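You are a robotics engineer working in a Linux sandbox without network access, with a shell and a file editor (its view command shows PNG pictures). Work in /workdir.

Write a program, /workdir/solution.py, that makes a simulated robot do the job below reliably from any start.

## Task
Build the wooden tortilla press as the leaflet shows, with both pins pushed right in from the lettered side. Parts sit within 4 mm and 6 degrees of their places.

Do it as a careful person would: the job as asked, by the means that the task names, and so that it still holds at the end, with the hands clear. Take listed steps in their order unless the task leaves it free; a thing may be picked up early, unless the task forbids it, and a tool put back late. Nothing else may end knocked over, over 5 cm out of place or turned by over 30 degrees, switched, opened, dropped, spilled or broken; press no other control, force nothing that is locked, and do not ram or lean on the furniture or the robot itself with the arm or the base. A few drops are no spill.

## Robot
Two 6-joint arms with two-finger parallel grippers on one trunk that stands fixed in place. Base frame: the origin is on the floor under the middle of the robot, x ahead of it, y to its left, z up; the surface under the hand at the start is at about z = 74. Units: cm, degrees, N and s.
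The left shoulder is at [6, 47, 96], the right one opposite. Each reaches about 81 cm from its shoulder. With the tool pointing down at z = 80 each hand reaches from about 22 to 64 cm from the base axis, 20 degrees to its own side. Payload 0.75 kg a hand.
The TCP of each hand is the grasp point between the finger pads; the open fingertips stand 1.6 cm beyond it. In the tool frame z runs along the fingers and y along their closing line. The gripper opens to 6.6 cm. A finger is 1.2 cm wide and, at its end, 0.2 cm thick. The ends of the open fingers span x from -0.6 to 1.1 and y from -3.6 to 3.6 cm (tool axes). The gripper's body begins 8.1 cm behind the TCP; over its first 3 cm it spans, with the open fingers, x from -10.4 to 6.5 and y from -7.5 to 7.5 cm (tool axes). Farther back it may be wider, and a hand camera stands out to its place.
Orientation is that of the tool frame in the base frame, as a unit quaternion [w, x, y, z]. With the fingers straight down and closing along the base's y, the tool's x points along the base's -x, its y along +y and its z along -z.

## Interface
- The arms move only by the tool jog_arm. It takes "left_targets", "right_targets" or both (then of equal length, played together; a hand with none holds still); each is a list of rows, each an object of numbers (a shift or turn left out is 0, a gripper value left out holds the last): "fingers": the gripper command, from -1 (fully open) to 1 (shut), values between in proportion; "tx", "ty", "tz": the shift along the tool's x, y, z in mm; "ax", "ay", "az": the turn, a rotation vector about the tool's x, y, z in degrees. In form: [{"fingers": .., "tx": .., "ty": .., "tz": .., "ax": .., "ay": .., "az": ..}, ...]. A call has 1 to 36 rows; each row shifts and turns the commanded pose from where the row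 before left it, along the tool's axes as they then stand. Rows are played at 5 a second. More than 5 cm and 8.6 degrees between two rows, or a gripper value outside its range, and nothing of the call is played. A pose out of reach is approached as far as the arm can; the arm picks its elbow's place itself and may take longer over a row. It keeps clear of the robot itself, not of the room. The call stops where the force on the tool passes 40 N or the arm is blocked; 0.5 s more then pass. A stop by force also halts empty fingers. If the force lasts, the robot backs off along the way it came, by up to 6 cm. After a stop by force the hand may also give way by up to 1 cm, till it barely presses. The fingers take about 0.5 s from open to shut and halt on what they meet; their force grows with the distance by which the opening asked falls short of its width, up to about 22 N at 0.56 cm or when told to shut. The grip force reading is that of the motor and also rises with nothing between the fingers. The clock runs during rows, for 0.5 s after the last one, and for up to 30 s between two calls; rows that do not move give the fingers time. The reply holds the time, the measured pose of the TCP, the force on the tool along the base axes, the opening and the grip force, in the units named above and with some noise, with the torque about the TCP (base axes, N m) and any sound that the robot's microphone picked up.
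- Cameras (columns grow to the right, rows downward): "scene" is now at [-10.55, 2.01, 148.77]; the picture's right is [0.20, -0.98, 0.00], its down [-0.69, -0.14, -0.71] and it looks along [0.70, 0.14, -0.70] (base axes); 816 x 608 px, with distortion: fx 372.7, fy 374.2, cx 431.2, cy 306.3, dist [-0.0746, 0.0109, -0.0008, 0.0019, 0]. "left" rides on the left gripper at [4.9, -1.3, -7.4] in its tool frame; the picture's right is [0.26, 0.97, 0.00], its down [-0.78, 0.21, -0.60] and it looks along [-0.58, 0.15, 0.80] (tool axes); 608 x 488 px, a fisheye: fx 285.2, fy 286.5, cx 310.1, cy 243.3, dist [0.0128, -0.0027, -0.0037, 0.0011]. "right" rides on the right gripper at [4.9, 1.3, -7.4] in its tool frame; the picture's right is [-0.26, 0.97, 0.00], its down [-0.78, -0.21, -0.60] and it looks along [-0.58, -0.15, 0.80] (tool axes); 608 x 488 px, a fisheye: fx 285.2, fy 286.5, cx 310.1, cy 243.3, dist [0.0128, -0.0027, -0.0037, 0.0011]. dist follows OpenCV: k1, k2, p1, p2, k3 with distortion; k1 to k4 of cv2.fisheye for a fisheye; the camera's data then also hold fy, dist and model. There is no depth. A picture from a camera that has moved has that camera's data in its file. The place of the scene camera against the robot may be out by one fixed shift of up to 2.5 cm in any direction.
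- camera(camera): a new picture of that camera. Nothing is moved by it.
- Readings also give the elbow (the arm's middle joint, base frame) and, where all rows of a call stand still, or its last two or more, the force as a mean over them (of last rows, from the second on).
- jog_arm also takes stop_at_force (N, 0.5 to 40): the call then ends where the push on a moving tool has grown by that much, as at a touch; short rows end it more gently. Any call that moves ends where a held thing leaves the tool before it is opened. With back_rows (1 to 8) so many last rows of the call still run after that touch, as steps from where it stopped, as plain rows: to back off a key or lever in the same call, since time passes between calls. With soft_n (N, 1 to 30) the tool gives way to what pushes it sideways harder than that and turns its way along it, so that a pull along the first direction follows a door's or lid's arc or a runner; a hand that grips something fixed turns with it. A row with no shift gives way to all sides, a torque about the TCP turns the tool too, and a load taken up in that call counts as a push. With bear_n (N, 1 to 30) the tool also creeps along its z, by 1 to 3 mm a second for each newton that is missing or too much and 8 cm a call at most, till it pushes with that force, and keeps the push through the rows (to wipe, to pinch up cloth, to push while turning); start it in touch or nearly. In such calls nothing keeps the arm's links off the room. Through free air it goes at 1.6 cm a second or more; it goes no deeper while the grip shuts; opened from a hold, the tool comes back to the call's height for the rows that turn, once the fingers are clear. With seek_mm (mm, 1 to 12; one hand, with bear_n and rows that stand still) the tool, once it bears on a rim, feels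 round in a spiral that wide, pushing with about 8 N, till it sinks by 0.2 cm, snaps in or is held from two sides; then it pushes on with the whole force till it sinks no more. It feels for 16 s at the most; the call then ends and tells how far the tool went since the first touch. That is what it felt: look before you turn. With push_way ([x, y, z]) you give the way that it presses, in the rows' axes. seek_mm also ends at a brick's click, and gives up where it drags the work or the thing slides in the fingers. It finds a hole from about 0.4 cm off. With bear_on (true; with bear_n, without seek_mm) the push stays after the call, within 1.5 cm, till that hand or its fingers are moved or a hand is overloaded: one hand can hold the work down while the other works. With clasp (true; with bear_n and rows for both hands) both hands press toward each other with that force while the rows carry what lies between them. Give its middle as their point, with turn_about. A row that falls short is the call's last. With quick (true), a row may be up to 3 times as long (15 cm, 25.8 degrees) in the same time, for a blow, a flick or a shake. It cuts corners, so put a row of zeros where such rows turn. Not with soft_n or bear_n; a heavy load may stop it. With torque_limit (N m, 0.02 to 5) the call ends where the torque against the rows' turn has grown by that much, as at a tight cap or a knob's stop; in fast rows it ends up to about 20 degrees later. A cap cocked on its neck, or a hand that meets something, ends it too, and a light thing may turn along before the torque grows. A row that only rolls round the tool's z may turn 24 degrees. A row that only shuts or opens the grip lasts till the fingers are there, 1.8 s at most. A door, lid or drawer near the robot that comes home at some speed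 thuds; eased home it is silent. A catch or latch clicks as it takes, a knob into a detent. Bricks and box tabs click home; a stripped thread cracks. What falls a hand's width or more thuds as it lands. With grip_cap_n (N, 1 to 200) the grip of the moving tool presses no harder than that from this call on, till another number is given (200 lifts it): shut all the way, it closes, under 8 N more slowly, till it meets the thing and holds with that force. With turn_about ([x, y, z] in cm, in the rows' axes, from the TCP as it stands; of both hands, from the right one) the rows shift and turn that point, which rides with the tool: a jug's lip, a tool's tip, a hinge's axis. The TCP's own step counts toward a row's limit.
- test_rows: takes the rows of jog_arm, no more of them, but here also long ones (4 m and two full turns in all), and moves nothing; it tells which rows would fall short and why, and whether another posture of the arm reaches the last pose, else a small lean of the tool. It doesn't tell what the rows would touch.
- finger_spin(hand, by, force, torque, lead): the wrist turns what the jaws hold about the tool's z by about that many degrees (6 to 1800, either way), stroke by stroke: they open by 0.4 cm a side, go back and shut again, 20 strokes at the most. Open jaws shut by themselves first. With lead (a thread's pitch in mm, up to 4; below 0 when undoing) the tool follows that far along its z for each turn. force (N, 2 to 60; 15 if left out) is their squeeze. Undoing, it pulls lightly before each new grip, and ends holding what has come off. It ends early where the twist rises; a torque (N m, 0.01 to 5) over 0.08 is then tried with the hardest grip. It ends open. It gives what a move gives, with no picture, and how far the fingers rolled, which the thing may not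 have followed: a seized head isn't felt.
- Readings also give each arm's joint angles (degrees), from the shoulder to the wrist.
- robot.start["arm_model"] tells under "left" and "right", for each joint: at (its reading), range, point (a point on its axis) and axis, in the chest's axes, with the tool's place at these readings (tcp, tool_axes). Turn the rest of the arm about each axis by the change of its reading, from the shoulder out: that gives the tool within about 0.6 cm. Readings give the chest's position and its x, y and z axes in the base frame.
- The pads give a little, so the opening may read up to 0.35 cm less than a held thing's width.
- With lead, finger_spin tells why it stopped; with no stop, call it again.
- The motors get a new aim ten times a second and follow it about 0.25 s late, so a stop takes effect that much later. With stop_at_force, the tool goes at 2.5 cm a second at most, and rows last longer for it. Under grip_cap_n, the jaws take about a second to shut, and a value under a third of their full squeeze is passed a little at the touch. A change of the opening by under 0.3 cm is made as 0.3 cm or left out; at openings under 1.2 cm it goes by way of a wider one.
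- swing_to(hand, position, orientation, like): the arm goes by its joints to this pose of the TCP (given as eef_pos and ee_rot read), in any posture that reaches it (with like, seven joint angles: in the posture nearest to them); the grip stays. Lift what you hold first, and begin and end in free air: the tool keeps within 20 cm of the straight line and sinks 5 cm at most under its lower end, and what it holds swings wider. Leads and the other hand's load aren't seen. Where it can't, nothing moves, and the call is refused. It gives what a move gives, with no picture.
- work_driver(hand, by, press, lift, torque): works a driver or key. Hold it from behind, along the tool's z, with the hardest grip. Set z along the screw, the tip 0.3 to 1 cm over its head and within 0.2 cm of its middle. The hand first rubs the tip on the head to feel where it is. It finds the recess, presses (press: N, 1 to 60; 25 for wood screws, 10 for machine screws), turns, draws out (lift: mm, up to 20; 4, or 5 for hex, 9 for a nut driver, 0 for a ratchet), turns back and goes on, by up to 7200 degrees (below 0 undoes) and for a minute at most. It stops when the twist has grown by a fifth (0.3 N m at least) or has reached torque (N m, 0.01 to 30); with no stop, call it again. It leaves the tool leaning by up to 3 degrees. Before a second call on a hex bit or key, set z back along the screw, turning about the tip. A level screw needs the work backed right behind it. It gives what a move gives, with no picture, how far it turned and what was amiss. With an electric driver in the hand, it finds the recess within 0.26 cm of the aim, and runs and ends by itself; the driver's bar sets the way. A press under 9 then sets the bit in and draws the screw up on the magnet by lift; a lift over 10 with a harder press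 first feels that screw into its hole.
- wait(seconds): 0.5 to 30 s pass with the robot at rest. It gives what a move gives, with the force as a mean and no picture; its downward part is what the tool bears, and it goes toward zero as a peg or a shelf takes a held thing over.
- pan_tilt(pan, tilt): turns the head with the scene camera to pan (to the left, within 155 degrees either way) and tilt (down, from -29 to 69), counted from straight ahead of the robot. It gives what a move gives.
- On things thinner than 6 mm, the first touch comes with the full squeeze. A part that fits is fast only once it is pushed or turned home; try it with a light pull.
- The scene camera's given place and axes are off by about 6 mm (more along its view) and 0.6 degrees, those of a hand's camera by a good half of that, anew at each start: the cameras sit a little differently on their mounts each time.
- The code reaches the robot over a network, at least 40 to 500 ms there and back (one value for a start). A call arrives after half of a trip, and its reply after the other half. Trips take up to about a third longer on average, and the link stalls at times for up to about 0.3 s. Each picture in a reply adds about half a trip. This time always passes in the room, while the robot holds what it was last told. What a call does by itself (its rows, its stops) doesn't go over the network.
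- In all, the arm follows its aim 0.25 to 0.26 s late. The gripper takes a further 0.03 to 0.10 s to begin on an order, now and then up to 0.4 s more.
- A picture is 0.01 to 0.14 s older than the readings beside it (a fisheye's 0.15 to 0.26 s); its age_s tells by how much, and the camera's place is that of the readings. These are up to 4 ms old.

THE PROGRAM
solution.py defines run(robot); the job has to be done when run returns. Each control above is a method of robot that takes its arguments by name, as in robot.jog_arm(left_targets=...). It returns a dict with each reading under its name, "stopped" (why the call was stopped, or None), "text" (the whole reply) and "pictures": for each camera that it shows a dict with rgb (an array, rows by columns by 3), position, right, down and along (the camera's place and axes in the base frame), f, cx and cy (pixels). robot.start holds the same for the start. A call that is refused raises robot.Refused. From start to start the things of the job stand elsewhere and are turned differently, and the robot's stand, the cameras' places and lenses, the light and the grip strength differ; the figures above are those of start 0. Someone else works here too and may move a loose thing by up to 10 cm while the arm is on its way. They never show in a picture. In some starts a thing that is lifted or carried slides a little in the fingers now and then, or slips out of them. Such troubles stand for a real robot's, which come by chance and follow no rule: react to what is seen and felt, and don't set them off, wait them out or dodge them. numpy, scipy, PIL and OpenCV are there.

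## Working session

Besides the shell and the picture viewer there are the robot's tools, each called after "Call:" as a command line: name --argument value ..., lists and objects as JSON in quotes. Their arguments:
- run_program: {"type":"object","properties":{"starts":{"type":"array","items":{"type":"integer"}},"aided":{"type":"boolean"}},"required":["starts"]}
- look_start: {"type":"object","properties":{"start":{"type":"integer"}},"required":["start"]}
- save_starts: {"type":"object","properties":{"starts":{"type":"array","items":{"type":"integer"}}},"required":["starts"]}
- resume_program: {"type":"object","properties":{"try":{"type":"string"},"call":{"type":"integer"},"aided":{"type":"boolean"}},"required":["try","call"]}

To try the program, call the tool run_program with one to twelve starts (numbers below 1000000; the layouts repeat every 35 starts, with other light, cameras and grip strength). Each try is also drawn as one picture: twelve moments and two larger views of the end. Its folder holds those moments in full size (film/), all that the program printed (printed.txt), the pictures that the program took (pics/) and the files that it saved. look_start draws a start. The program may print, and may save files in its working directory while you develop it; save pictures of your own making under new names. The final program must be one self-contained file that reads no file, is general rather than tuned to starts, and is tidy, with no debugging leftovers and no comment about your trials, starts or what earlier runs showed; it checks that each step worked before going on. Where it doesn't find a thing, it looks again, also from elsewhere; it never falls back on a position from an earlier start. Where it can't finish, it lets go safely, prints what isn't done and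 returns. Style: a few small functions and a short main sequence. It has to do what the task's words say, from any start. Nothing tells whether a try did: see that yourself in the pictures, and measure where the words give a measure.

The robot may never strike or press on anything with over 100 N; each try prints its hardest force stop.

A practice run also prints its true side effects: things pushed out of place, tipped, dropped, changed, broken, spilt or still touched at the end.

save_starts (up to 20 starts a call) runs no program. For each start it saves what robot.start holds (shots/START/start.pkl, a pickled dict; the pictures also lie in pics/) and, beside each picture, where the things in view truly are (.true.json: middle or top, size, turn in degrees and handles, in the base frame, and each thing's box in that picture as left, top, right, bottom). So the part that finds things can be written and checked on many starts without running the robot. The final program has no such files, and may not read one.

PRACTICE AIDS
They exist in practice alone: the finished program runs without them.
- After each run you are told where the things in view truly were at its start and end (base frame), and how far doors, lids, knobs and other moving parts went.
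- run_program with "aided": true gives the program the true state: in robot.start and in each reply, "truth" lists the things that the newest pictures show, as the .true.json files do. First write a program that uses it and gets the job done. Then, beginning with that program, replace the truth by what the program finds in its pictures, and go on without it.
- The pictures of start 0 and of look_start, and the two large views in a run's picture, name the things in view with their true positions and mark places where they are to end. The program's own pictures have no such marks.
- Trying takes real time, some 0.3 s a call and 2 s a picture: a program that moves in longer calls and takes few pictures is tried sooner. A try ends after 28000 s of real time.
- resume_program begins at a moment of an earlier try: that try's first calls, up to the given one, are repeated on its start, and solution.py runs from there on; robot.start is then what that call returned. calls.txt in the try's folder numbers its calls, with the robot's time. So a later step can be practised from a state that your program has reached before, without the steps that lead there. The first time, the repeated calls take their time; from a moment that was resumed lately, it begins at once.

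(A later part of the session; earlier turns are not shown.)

View /workdir/runs/004_start0/film.png

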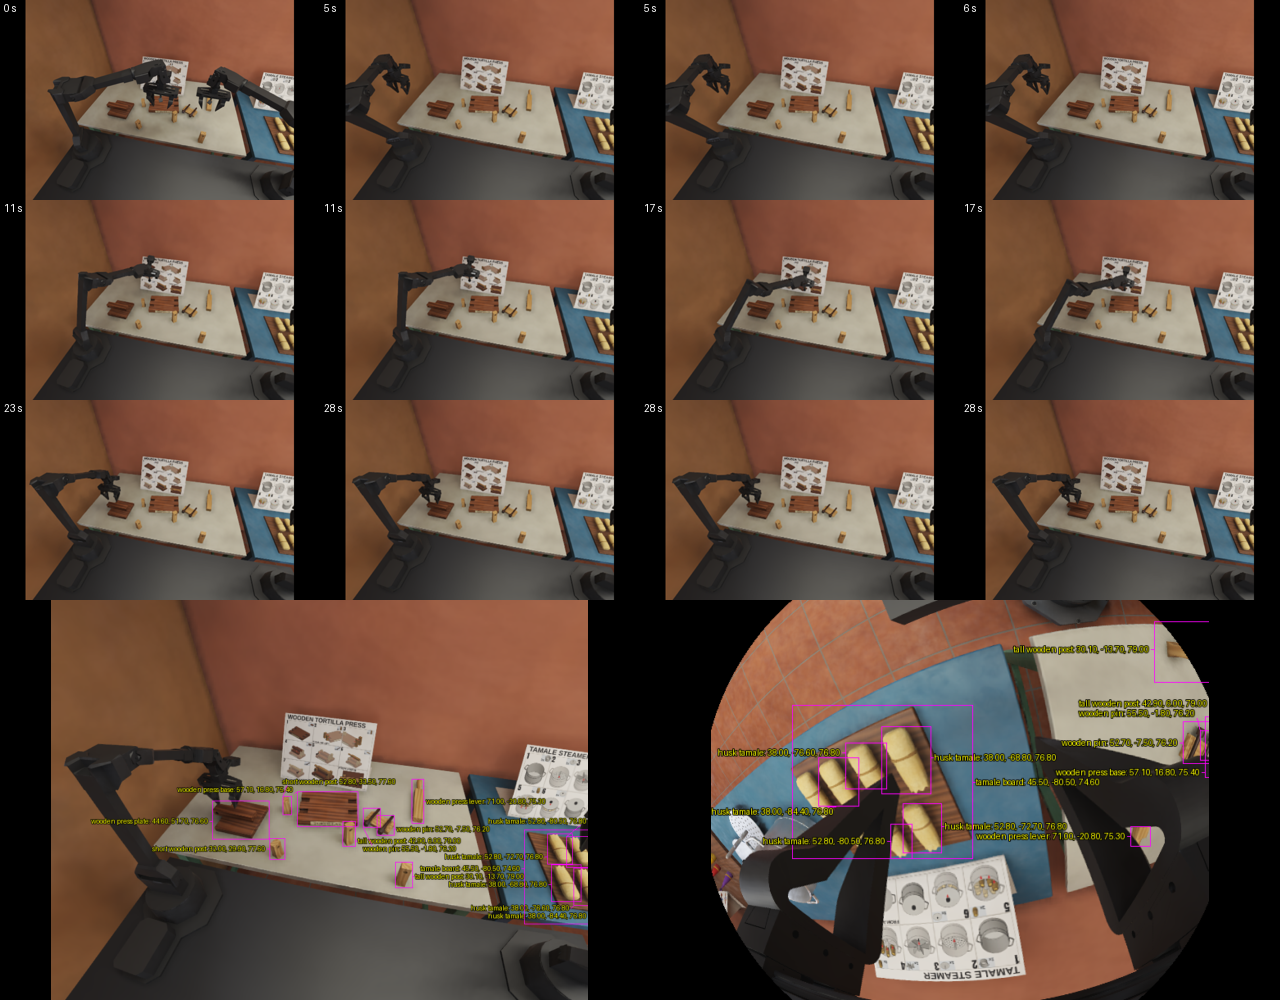

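```bash
cd /workdir; mkdir -p v; cat > mont.py <<'E'
import sys,cv2,numpy as np
def mont(files,out,scale=1.0,cols=2,rot=True):
    ims=[]
    for f in files:
        im=cv2.imread(f) if isinstance(f,str) else f
        if rot and im.shape[1]==608: im=im[::-1,::-1]
        im=cv2.resize(im,None,fx=scale,fy=scale,interpolation=cv2.INTER_CUBIC)
        if isinstance(f,str): cv2.putText(im,f.split('/')[-1],(5,18),0,0.6,(0,255,255),1)
        ims.append(im)
    h=max(i.shape[0] for i in ims); w=max(i.shape[1] for i in ims)
    rows=(len(ims)+cols-1)//cols
    M=np.zeros((rows*h,cols*w,3),np.uint8)
    for k,i in enumerate(ims): M[k//cols*h:k//cols*h+i.shape[0],k%cols*w:k%cols*w+i.shape[1]]=i
    cv2.imwrite(out,M)
if __name__=='__main__':
    mont(sys.argv[4:],sys.argv[1],float(sys.argv[2]),int(sys.argv[3]))
E
P=runs/004_start0/pics; python3 mont.py v/a.png 1.5 2 $P/006_left.png $P/008_left.png $P/011_left.png $P/013_left.png;  python3 mont.py v/b.png 1.5 2 $P/016_left.png $P/018_left.png $P/021_left.png
```

```text
(no output)
```

View /workdir/v/a.png

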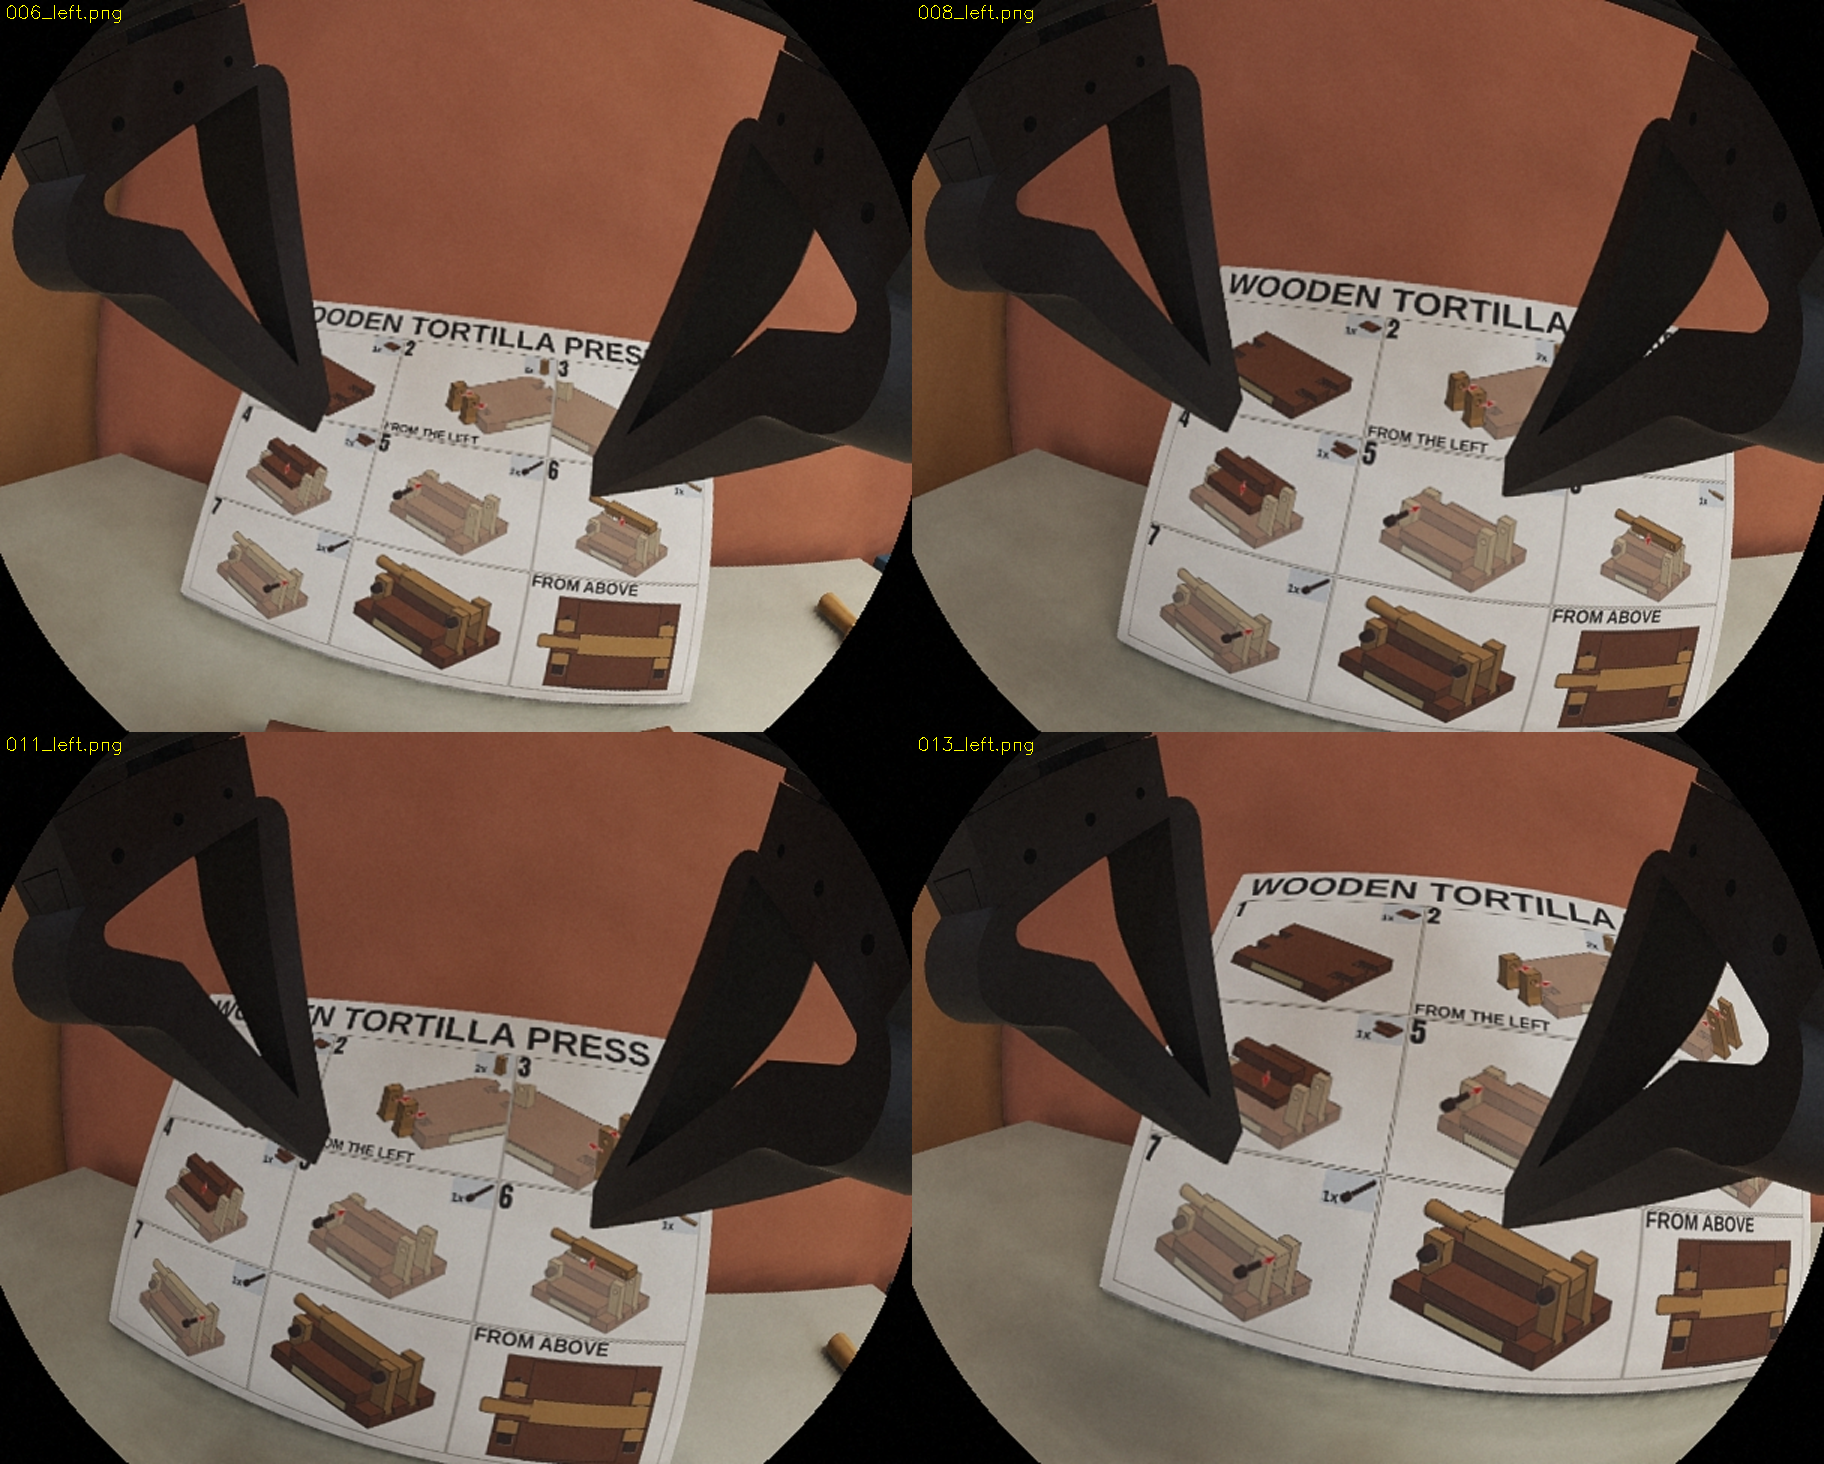

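View /workdir/v/b.png

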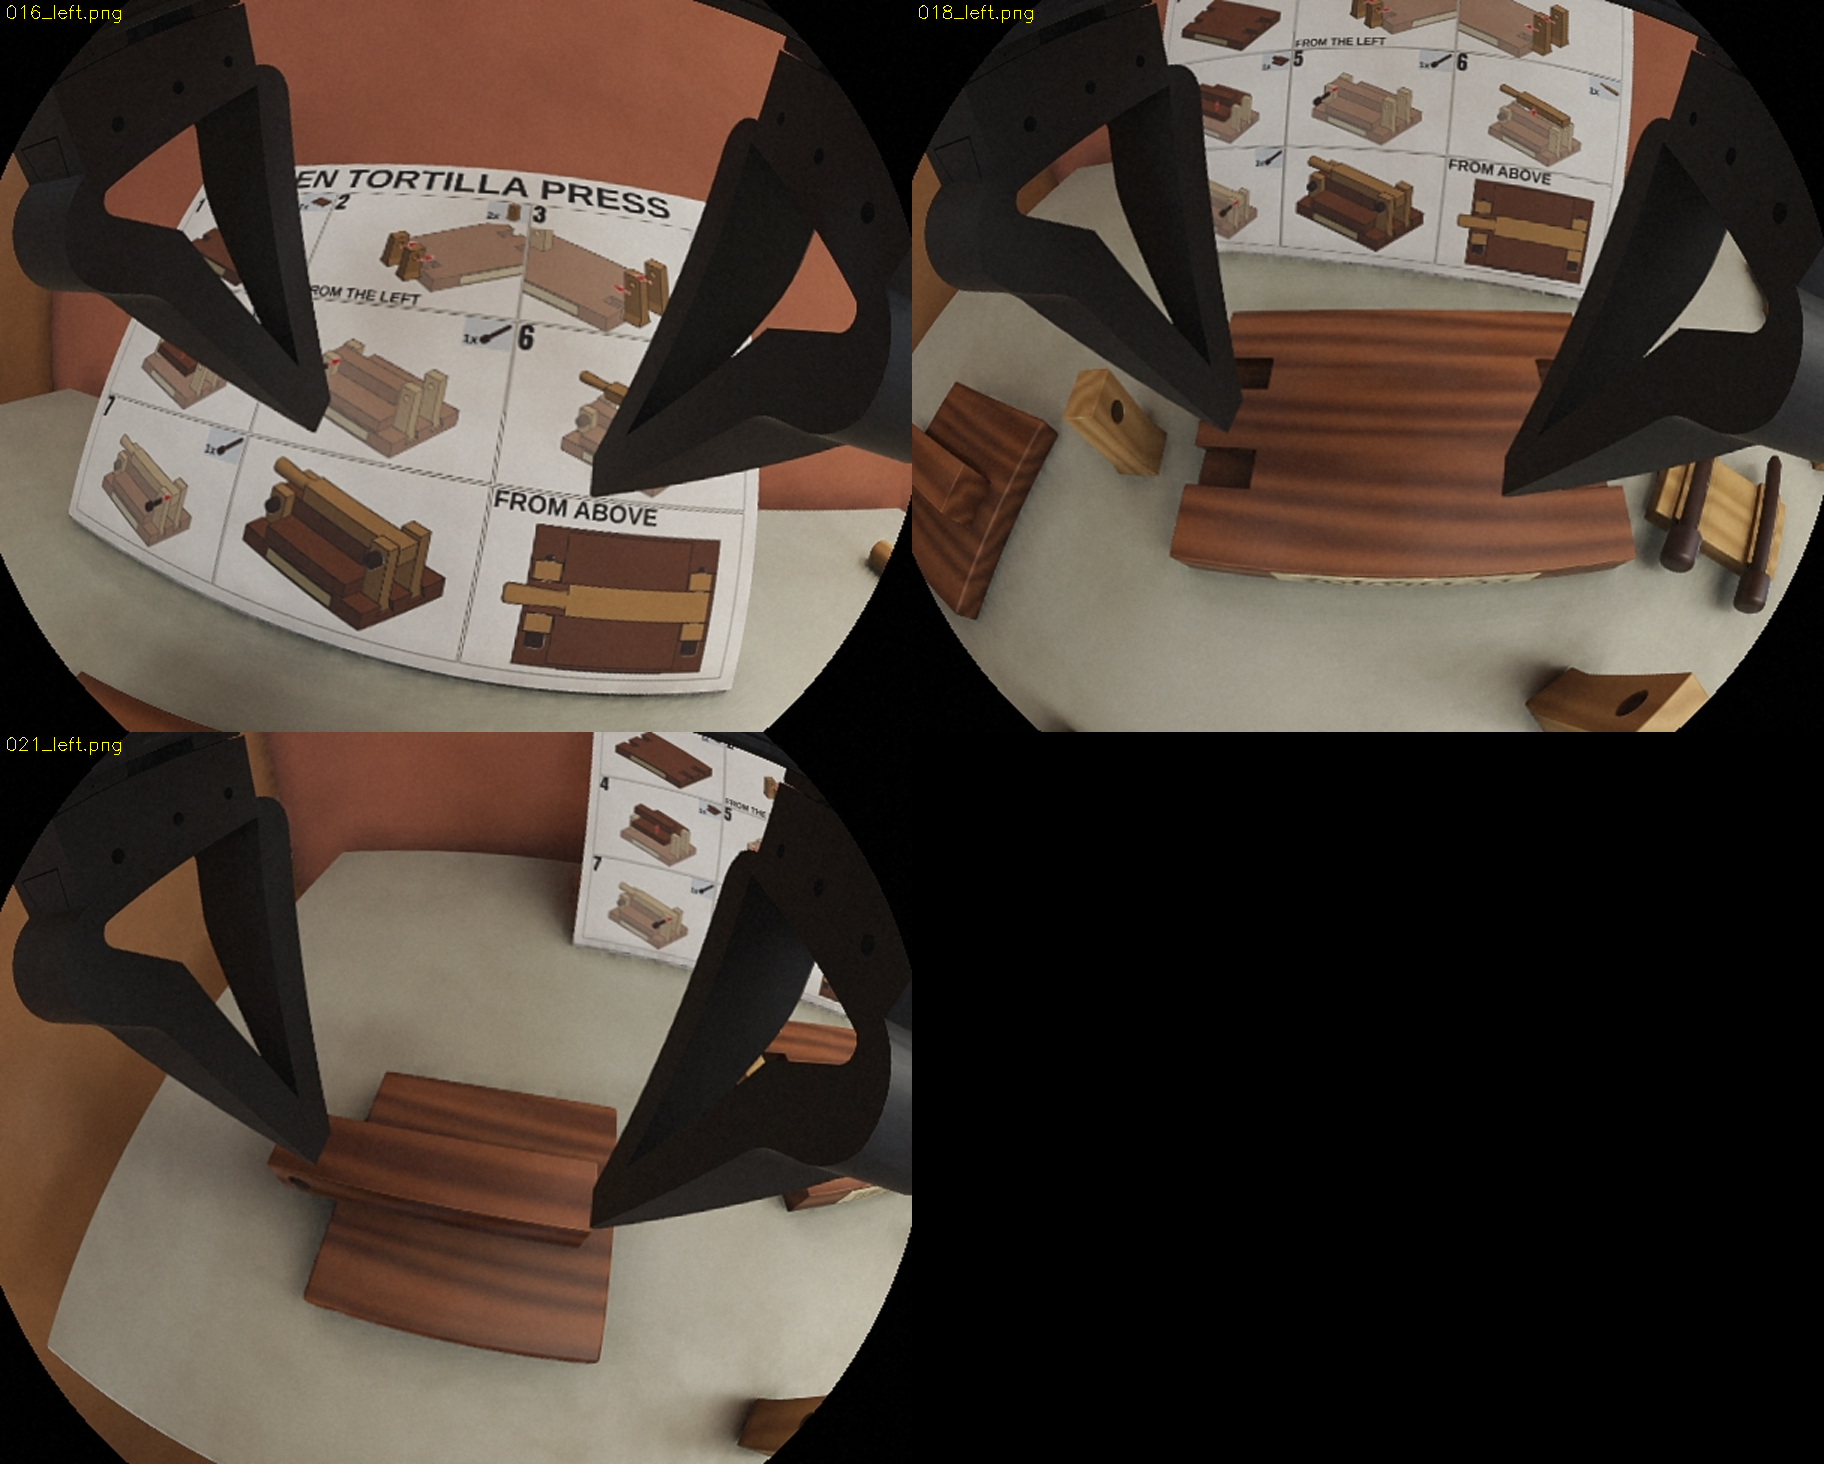

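```bash
cd /workdir; cat > solution.py <<'E'
import numpy as np, pickle, os, sys
from scipy.spatial.transform import Rotation as Rot
def quat(R):
    q=Rot.from_matrix(R).as_quat(); return [float(q[3]),float(q[0]),float(q[1]),float(q[2])]
DOWN=np.diag([-1.,1,-1])
def ori(yaw,pitch=0):
    return Rot.from_euler('z',yaw,degrees=True).as_matrix()@Rot.from_euler('y',-pitch,degrees=True).as_matrix()@DOWN
LOG=[]
def run(robot):
    def sw(h,p,R):
        try:
            r=robot.swing_to(hand=h,position=list(map(float,p)),orientation=quat(R))
            print('swing',h,np.round(p,1),r[h+'_eef_pos'],r[h+'_joint angles'],r['stopped'])
            return True
        except robot.Refused as e:
            print('refused',h,p,e)
    def cam(c):
        robot.wait(seconds=0.5)
        r=robot.camera(camera=c); LOG.append(r); return r
    def look(h,T,yaw,pitch,d):
        R=ori(yaw,pitch)
        p=np.array(T)-R@np.array([-1.5,0,d])
        if sw(h,p,R): cam(h)
    sw('right',[30,-55,105],ori(0))
    sw('left',[30,60,105],ori(0))
    cam('scene')
    # base
    look('left',[39,19,77],0,0,16)
    look('left',[39,29,77],0,0,6)
    look('left',[39,29,77],-90,0,6)
    look('left',[39,31,76],-90,40,6)
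    look('left',[35,31,76],-90,50,6)
    look('left',[43,31,76],-90,50,6)
    look('left',[39,9,77],-60,15,7)
    sw('left',[35,40,100],ori(0))
    # short post
    look('left',[61.6,21.8,79],21,45,7)
    look('left',[61.6,21.8,79],-25,55,7)
    look('left',[61.6,21.8,79],-69,55,7)
    sw('left',[45,40,100],ori(0))
    # plate
    look('left',[47.6,50.1,79],0,0,14)
    look('left',[47.6,50.1,79],-46,40,12)
    look('left',[47.6,50.1,79],44,40,14)
    look('left',[42,45,78],-46,45,9)
    sw('left',[30,60,105],ori(0))
    # right
    look('right',[34,-11.5,77],20,0,8)
    look('right',[34,-11.5,77],23,40,10)
    look('right',[34,-11.5,77],113,40,12)
    sw('right',[30,-40,105],ori(0))
    look('right',[34,-24.7,80],0,50,9)
    sw('right',[30,-40,105],ori(0))
    look('right',[34,-24.7,80],89,55,9)
    look('right',[34,-24.7,80],45,50,9)
    sw('right',[45,-30,105],ori(0))
    look('right',[61,-12,76],3,25,14)
    look('right',[61,-20,76],3,45,8)
    look('right',[61,-5,76],3,45,8)
    look('right',[61,-22,76],80,45,8)
    sw('right',[45,-30,105],ori(0))
    pickle.dump(LOG,open('log.pkl','wb'))
E
```

```text
(no output)
```

Call:
run_program --starts '[4]' --aided true

```text
start 4: the program ran to its end; ended at 112 s after 83 calls; force stops 0; side effects: none; picture: runs/005_start4/film.png
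truly, at the start (base frame, cm): wooden press base middle [38.9, 19.3, 75.4], turned 89.0 degrees; short wooden post middle [29.6, 46.2, 77.6], turned 85.0 degrees; short wooden post middle [61.6, 21.8, 77.6], turned 21.0 degrees; tall wooden post middle [34.0, -24.7, 79.0], turned -1.0 degrees; tall wooden post middle [59.8, 4.8, 79.0], turned 89.0 degrees; wooden press plate middle [47.6, 50.1, 76.6], turned 44.0 degrees; wooden press lever middle [61.0, -12.0, 75.3], turned -87.0 degrees; wooden pin middle [33.0, -8.5, 76.2], turned -67.0 degrees; wooden pin middle [35.5, -14.4, 76.2], turned -67.0 degrees; pin rest middle [34.4, -11.5, 75.0], turned -67.0 degrees
truly, at the end (base frame, cm): wooden press base middle [37.9, 12.1, 75.4], turned 84.0 degrees; short wooden post middle [29.6, 46.2, 77.6], turned 85.0 degrees; short wooden post middle [61.6, 21.8, 77.6], turned 21.0 degrees; tall wooden post middle [34.0, -24.7, 79.0], turned -1.0 degrees; tall wooden post middle [59.8, 4.8, 79.0], turned 89.0 degrees; wooden press plate middle [48.5, 49.4, 76.6], turned 50.0 degrees; wooden press lever middle [61.0, -12.0, 75.3], turned -87.0 degrees; wooden pin middle [33.0, -8.5, 76.2], turned -67.0 degrees; wooden pin middle [35.5, -14.4, 76.2], turned -67.0 degrees; pin rest middle [34.4, -11.5, 75.0], turned -67.0 degrees
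ne
swing left [37.4 11.8 83.4] [36.68, 12.57, 81.53] [46.7, 26.9, 0.0, 102.3, 5.7, 39.4, -17.4] None
swing left [ 35  40 100] [35.2, 39.92, 99.46] [13.5, -9.0, 0.0, 112.7, 0.3, 77.1, 13.1] None
swing left [56.  19.6 82.9] [55.42, 19.98, 81.97] [41.5, 42.5, 0.0, 83.9, -57.6, 47.8, 100.5] None
swing left [55.6 24.6 81.8] [55.08, 24.7, 79.97] [24.1, 34.5, 0.0, 112.9, -3.2, -20.0, 2.5] None
swing left [59.2 28.  81.8] [58.66, 27.94, 80.94] [4.6, 44.8, 0.0, 88.3, -104.5, -49.7, 61.4] None
swing left [ 45  40 100] [44.98, 39.9, 98.75] [10.5, 9.6, 0.0, 91.7, -0.3, 80.7, 10.5] None
swing left [46.1 50.1 93. ] [46.01, 50.16, 92.86] [-4.5, 12.8, 0.0, 98.9, 0.0, 68.9, -4.4] None
swing left [41.4 56.5 87.2] [41.26, 56.27, 86.45] [-35.0, 12.8, 0.0, 124.7, 53.8, 51.8, -119.1] None
swing left [40.3 43.1 88.8] [40.24, 43.13, 88.1] [27.0, 3.9, 0.0, 133.3, 122.1, -45.7, -65.9] None
swing left [36.8 50.3 83.3] [36.9, 50.36, 83.19] [-32.5, 11.3, 0.0, 142.3, 74.8, 45.6, -142.6] None
swing left [ 30  60 105] [29.91, 59.95, 104.04] [-28.7, -15.1, 0.0, 109.9, 0.3, 87.1, -28.9] None
swing right [ 32.6 -12.   85. ] [32.2, -12.51, 84.49] [52.7, 25.8, 0.0, 96.4, 0.2, 59.2, 32.7] None
swing right [ 27.  -14.5  83.7] [27.08, -14.85, 82.84] [71.2, 13.9, 0.0, 133.8, -82.0, 29.0, 121.7] None
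swing right [ 37.5 -19.7  85.2] [37.06, -19.79, 84.71] [23.2, 24.4, 0.0, 109.4, -131.3, -58.2, 59.3] None
swing right [ 30 -40 105] [29.93, -40.0, 104.21] [16.4, -19.7, 0.0, 113.7, -0.1, 87.5, 16.4] None
swing right [ 26.1 -24.7  84.6] [26.16, -24.64, 84.5] [77.5, 8.7, 0.0, 146.9, 98.7, -48.8, -32.0] None
swing right [ 30 -40 105] [29.93, -39.86, 104.17] [16.5, -19.7, 0.0, 113.7, 0.1, 87.4, 15.9] None
swing right [ 33.9 -32.9  83.9] [33.71, -32.85, 83.88] [-4.6, 18.4, 0.0, 136.8, 70.2, 60.3, -150.9] None
swing right [ 28.4 -30.3  84.6] [28.42, -30.32, 84.31] [27.0, -1.9, 0.0, 166.1, 155.5, 34.6, -171.1] None
swing right [ 45 -30 105] [44.84, -29.92, 104.33] [23.6, 13.5, 0.0, 75.6, 0.4, 92.0, 23.2] None
swing right [ 53.7 -12.4  88.1] [53.27, -12.63, 87.15] [41.0, 39.5, 0.0, 69.8, -18.5, 53.4, 46.6] None
swing right [ 54.3 -20.4  80.6] [53.77, -20.63, 78.71] [37.2, 38.1, 0.0, 101.0, -81.6, 23.6, 106.8] None
swing right [54.3 -5.4 80.6] [53.85, -5.63, 79.65] [50.2, 52.5, 0.0, 68.7, -54.3, 39.5, 84.1] None
swing right [ 59.8 -28.6  80.6] [59.22, -28.67, 78.41] [5.0, 51.2, 0.0, 74.5, -125.6, -57.0, 73.7] None
swing right [ 45 -30 105] [45.16, -30.14, 103.42] [23.4, 14.7, 0.0, 75.6, -0.1, 91.8, 23.7] None
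```

```bash
cd /workdir; ls runs; ls runs/*start4/pics | grep png | tr '\n' ' '
```

```text
002_start1
004_start0
005_start4
000_left.png 000_right.png 000_scene.png 005_scene.png 008_left.png 012_left.png 015_left.png 019_left.png 022_left.png 026_left.png 029_left.png 034_left.png 038_left.png 042_left.png 047_left.png 050_left.png 054_left.png 058_left.png 063_right.png 066_right.png 070_right.png 075_right.png 080_right.png 083_right.png 089_right.png 092_right.png 096_right.png 099_right.png 
```

```bash
cd /workdir; P=runs/005_start4/pics; python3 mont.py v/a.png 1.3 2 $P/008_left.png $P/012_left.png $P/015_left.png $P/019_left.png $P/022_left.png $P/026_left.png;  python3 mont.py v/b.png 1.3 2 $P/034_left.png $P/038_left.png $P/042_left.png $P/047_left.png $P/050_left.png $P/054_left.png; python3 mont.py v/c.png 1.3 2 $P/063_right.png $P/066_right.png $P/070_right.png $P/075_right.png $P/080_right.png $P/083_right.png; python3 mont.py v/d.png 1.3 2 $P/089_right.png $P/092_right.png $P/096_right.png $P/099_right.png; head -8 runs/005_start4/printed.txt
```

```text
swing right [ 30 -55 105] [30.1, -54.9, 104.58] [-18.0, -19.1, 0.0, 112.4, -0.2, 87.8, -18.0] None
swing left [ 30  60 105] [30.12, 60.01, 104.55] [-28.3, -15.2, 0.0, 109.0, 0.0, 87.4, -28.4] None
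swing left [37.5 19.  93. ] [37.09, 19.36, 92.39] [41.5, 16.1, 0.0, 95.0, 0.2, 70.2, 41.1] None
swing left [37.5 29.  83. ] [37.45, 28.98, 82.92] [29.7, 16.4, 0.0, 115.9, 0.3, 48.1, 29.5] None
swing left [39.  30.5 83. ] [38.44, 30.65, 82.5] [26.8, 17.4, 0.0, 115.4, -0.1, 48.2, -63.2] None
swing left [39.  36.  79.6] [39.02, 36.01, 79.48] [-3.0, 24.8, 0.0, 124.7, 56.2, 49.9, -138.1] None
swing left [35.  36.6 78.7] [35.07, 36.61, 78.54] [-9.3, 27.8, 0.0, 132.4, 65.8, 55.2, -156.1] None
swing left [43.  36.6 78.7] [42.46, 36.67, 78.35] [-7.7, 34.6, 0.0, 115.6, 61.4, 59.5, -143.6] None
```

View /workdir/v/a.png

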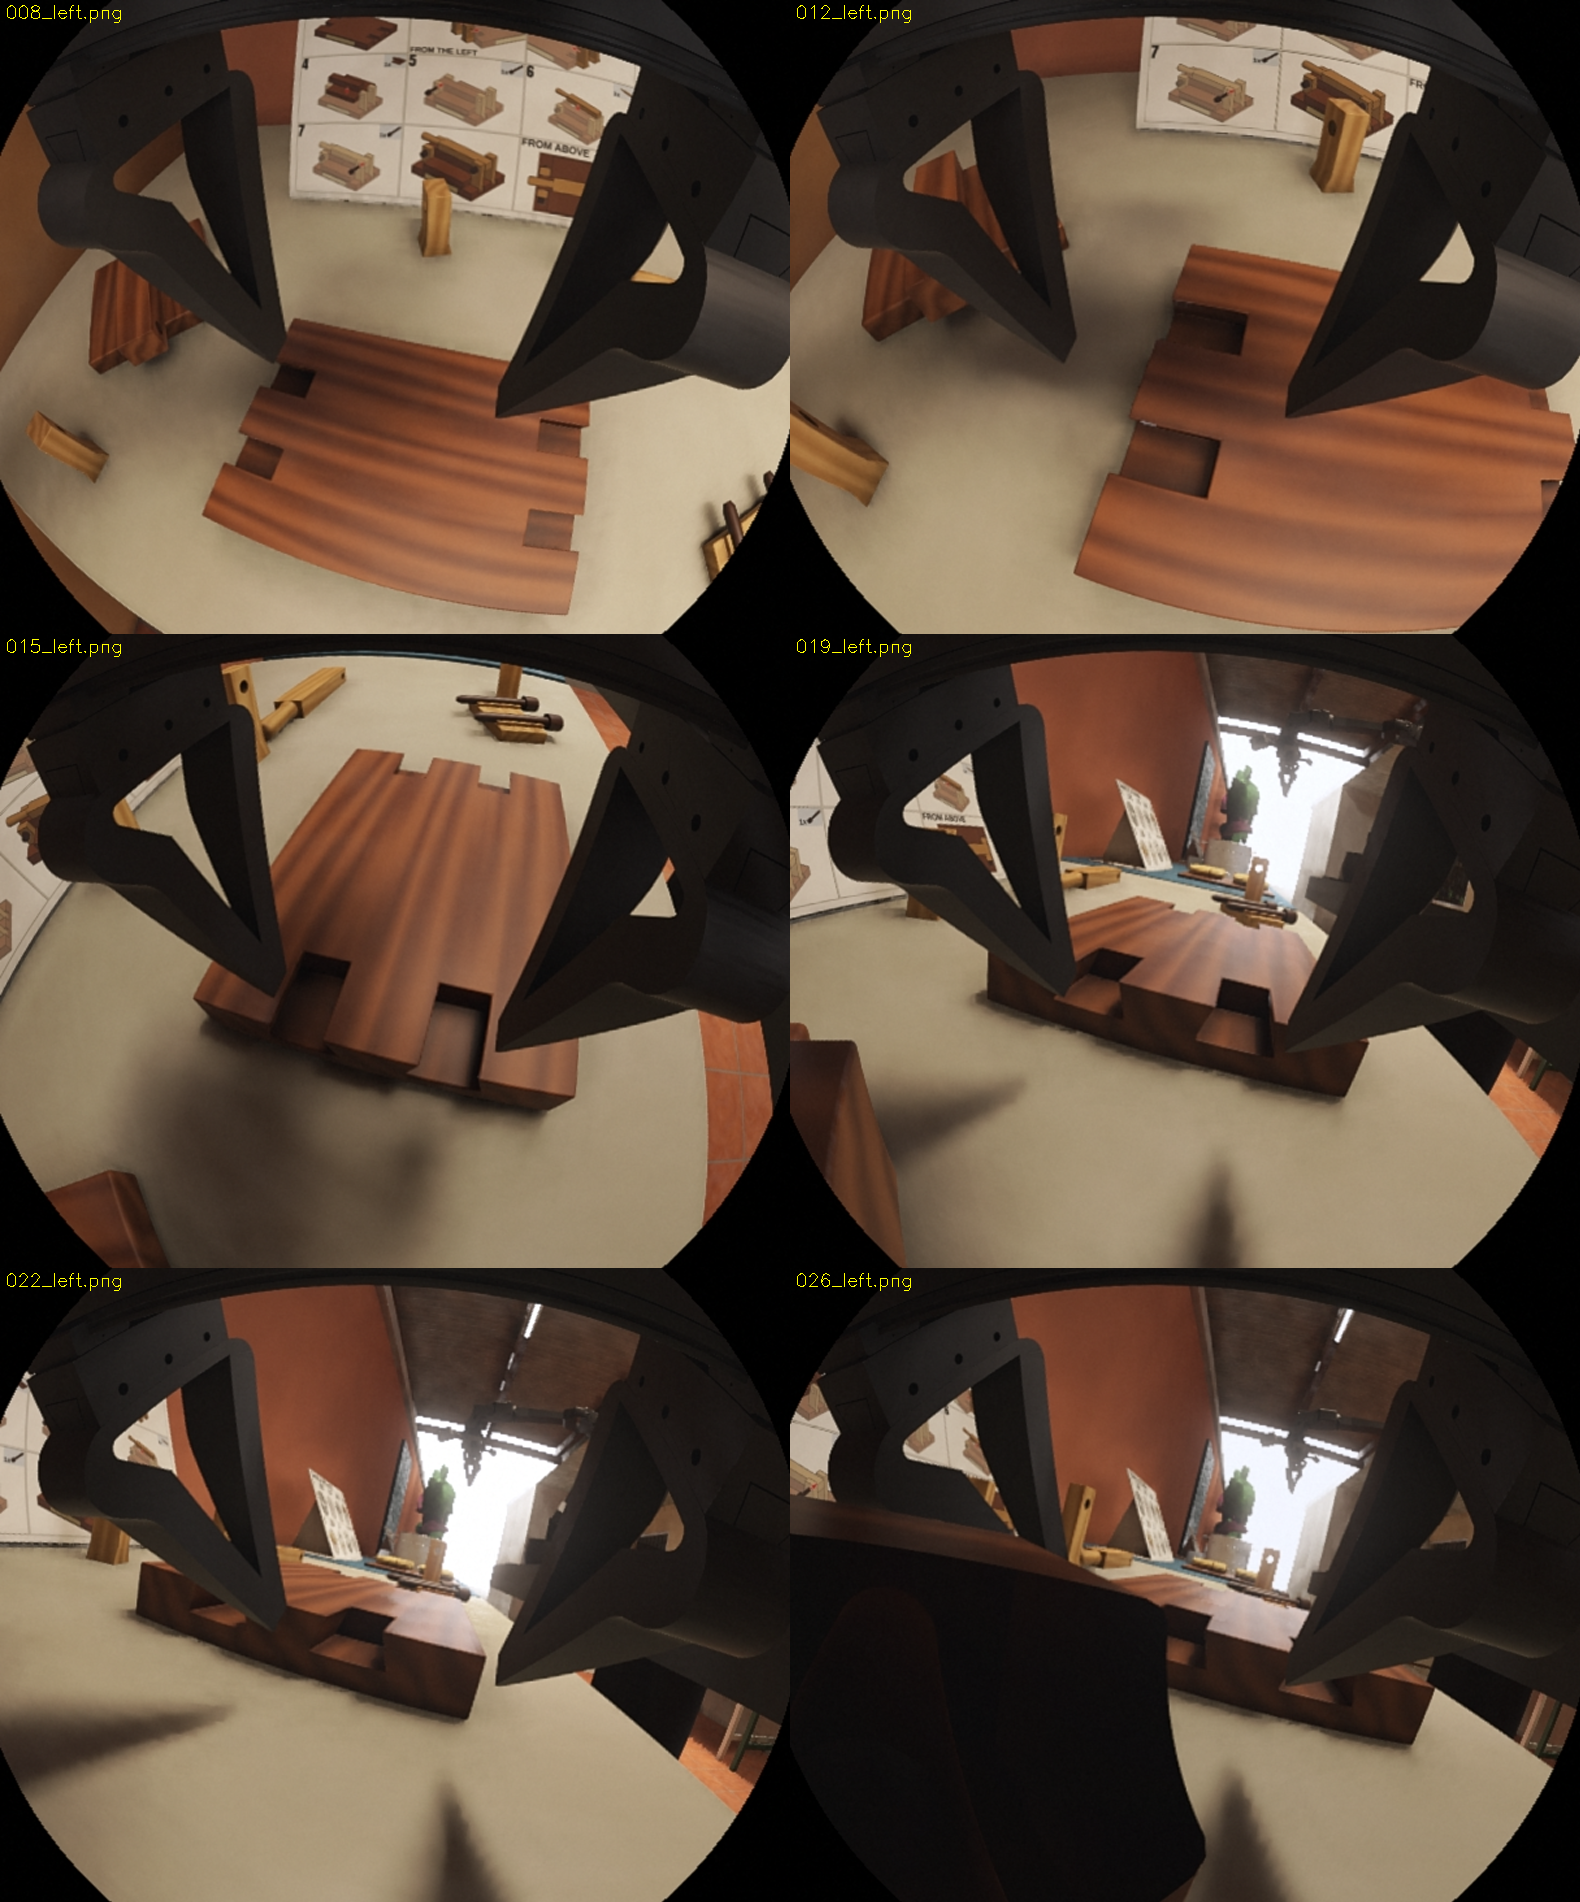

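View /workdir/v/c.png

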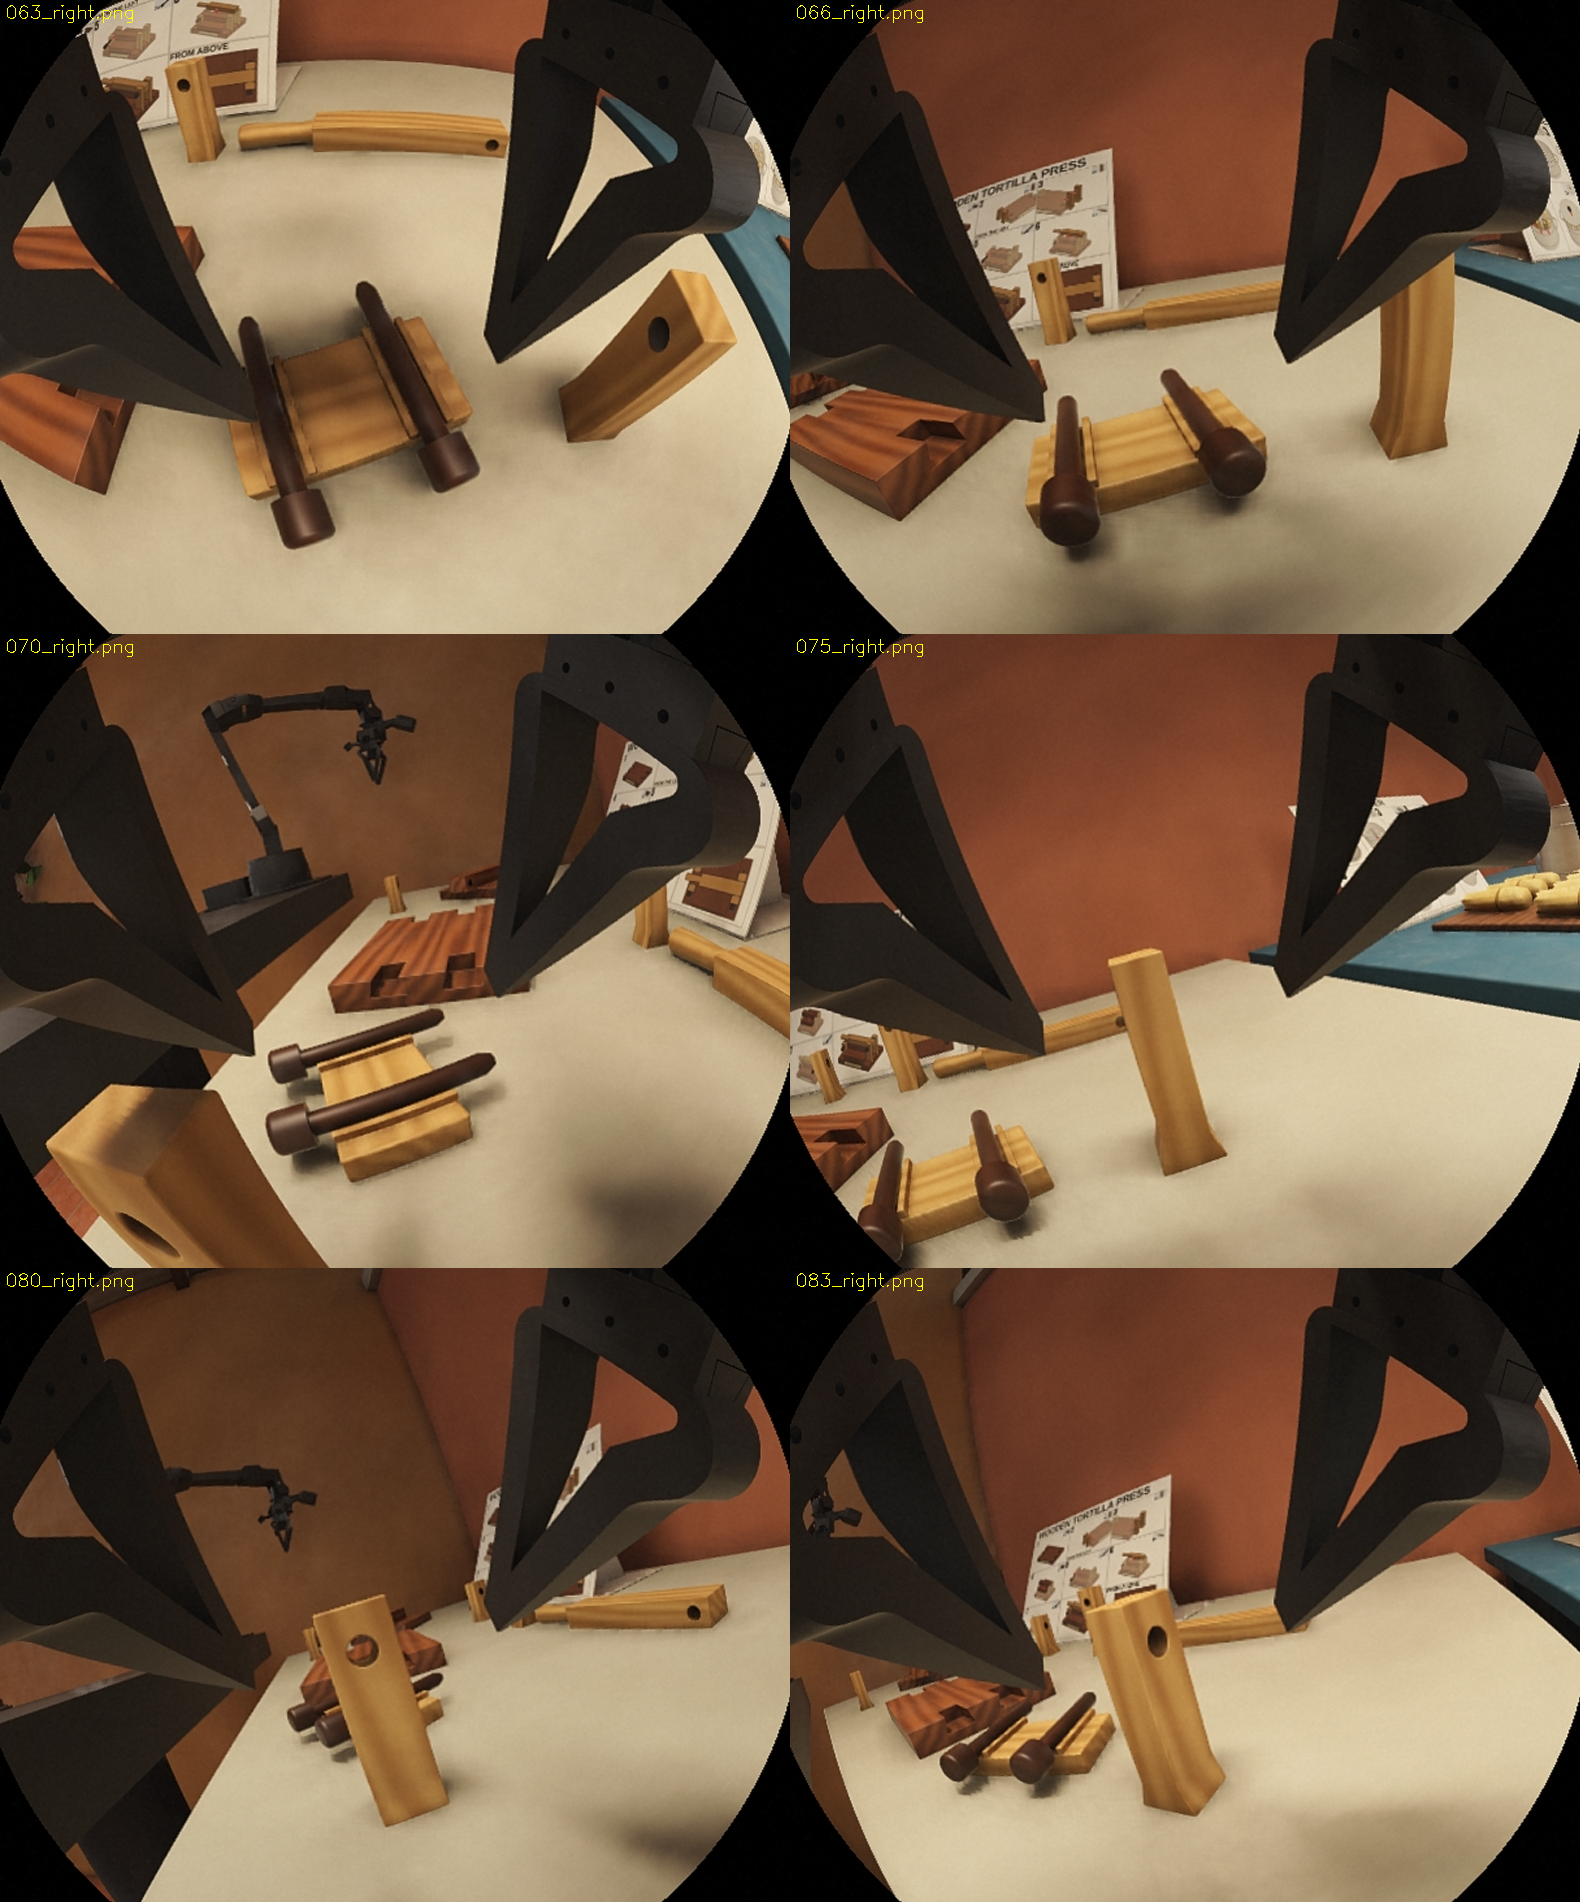

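```bash
cd /workdir; P=runs/005_start4/pics; python3 mont.py v/b.png 1.0 3 $P/038_left.png $P/047_left.png $P/050_left.png $P/054_left.png $P/058_left.png $P/089_right.png $P/092_right.png $P/096_right.png $P/099_right.png
```

```text
(no output)
```

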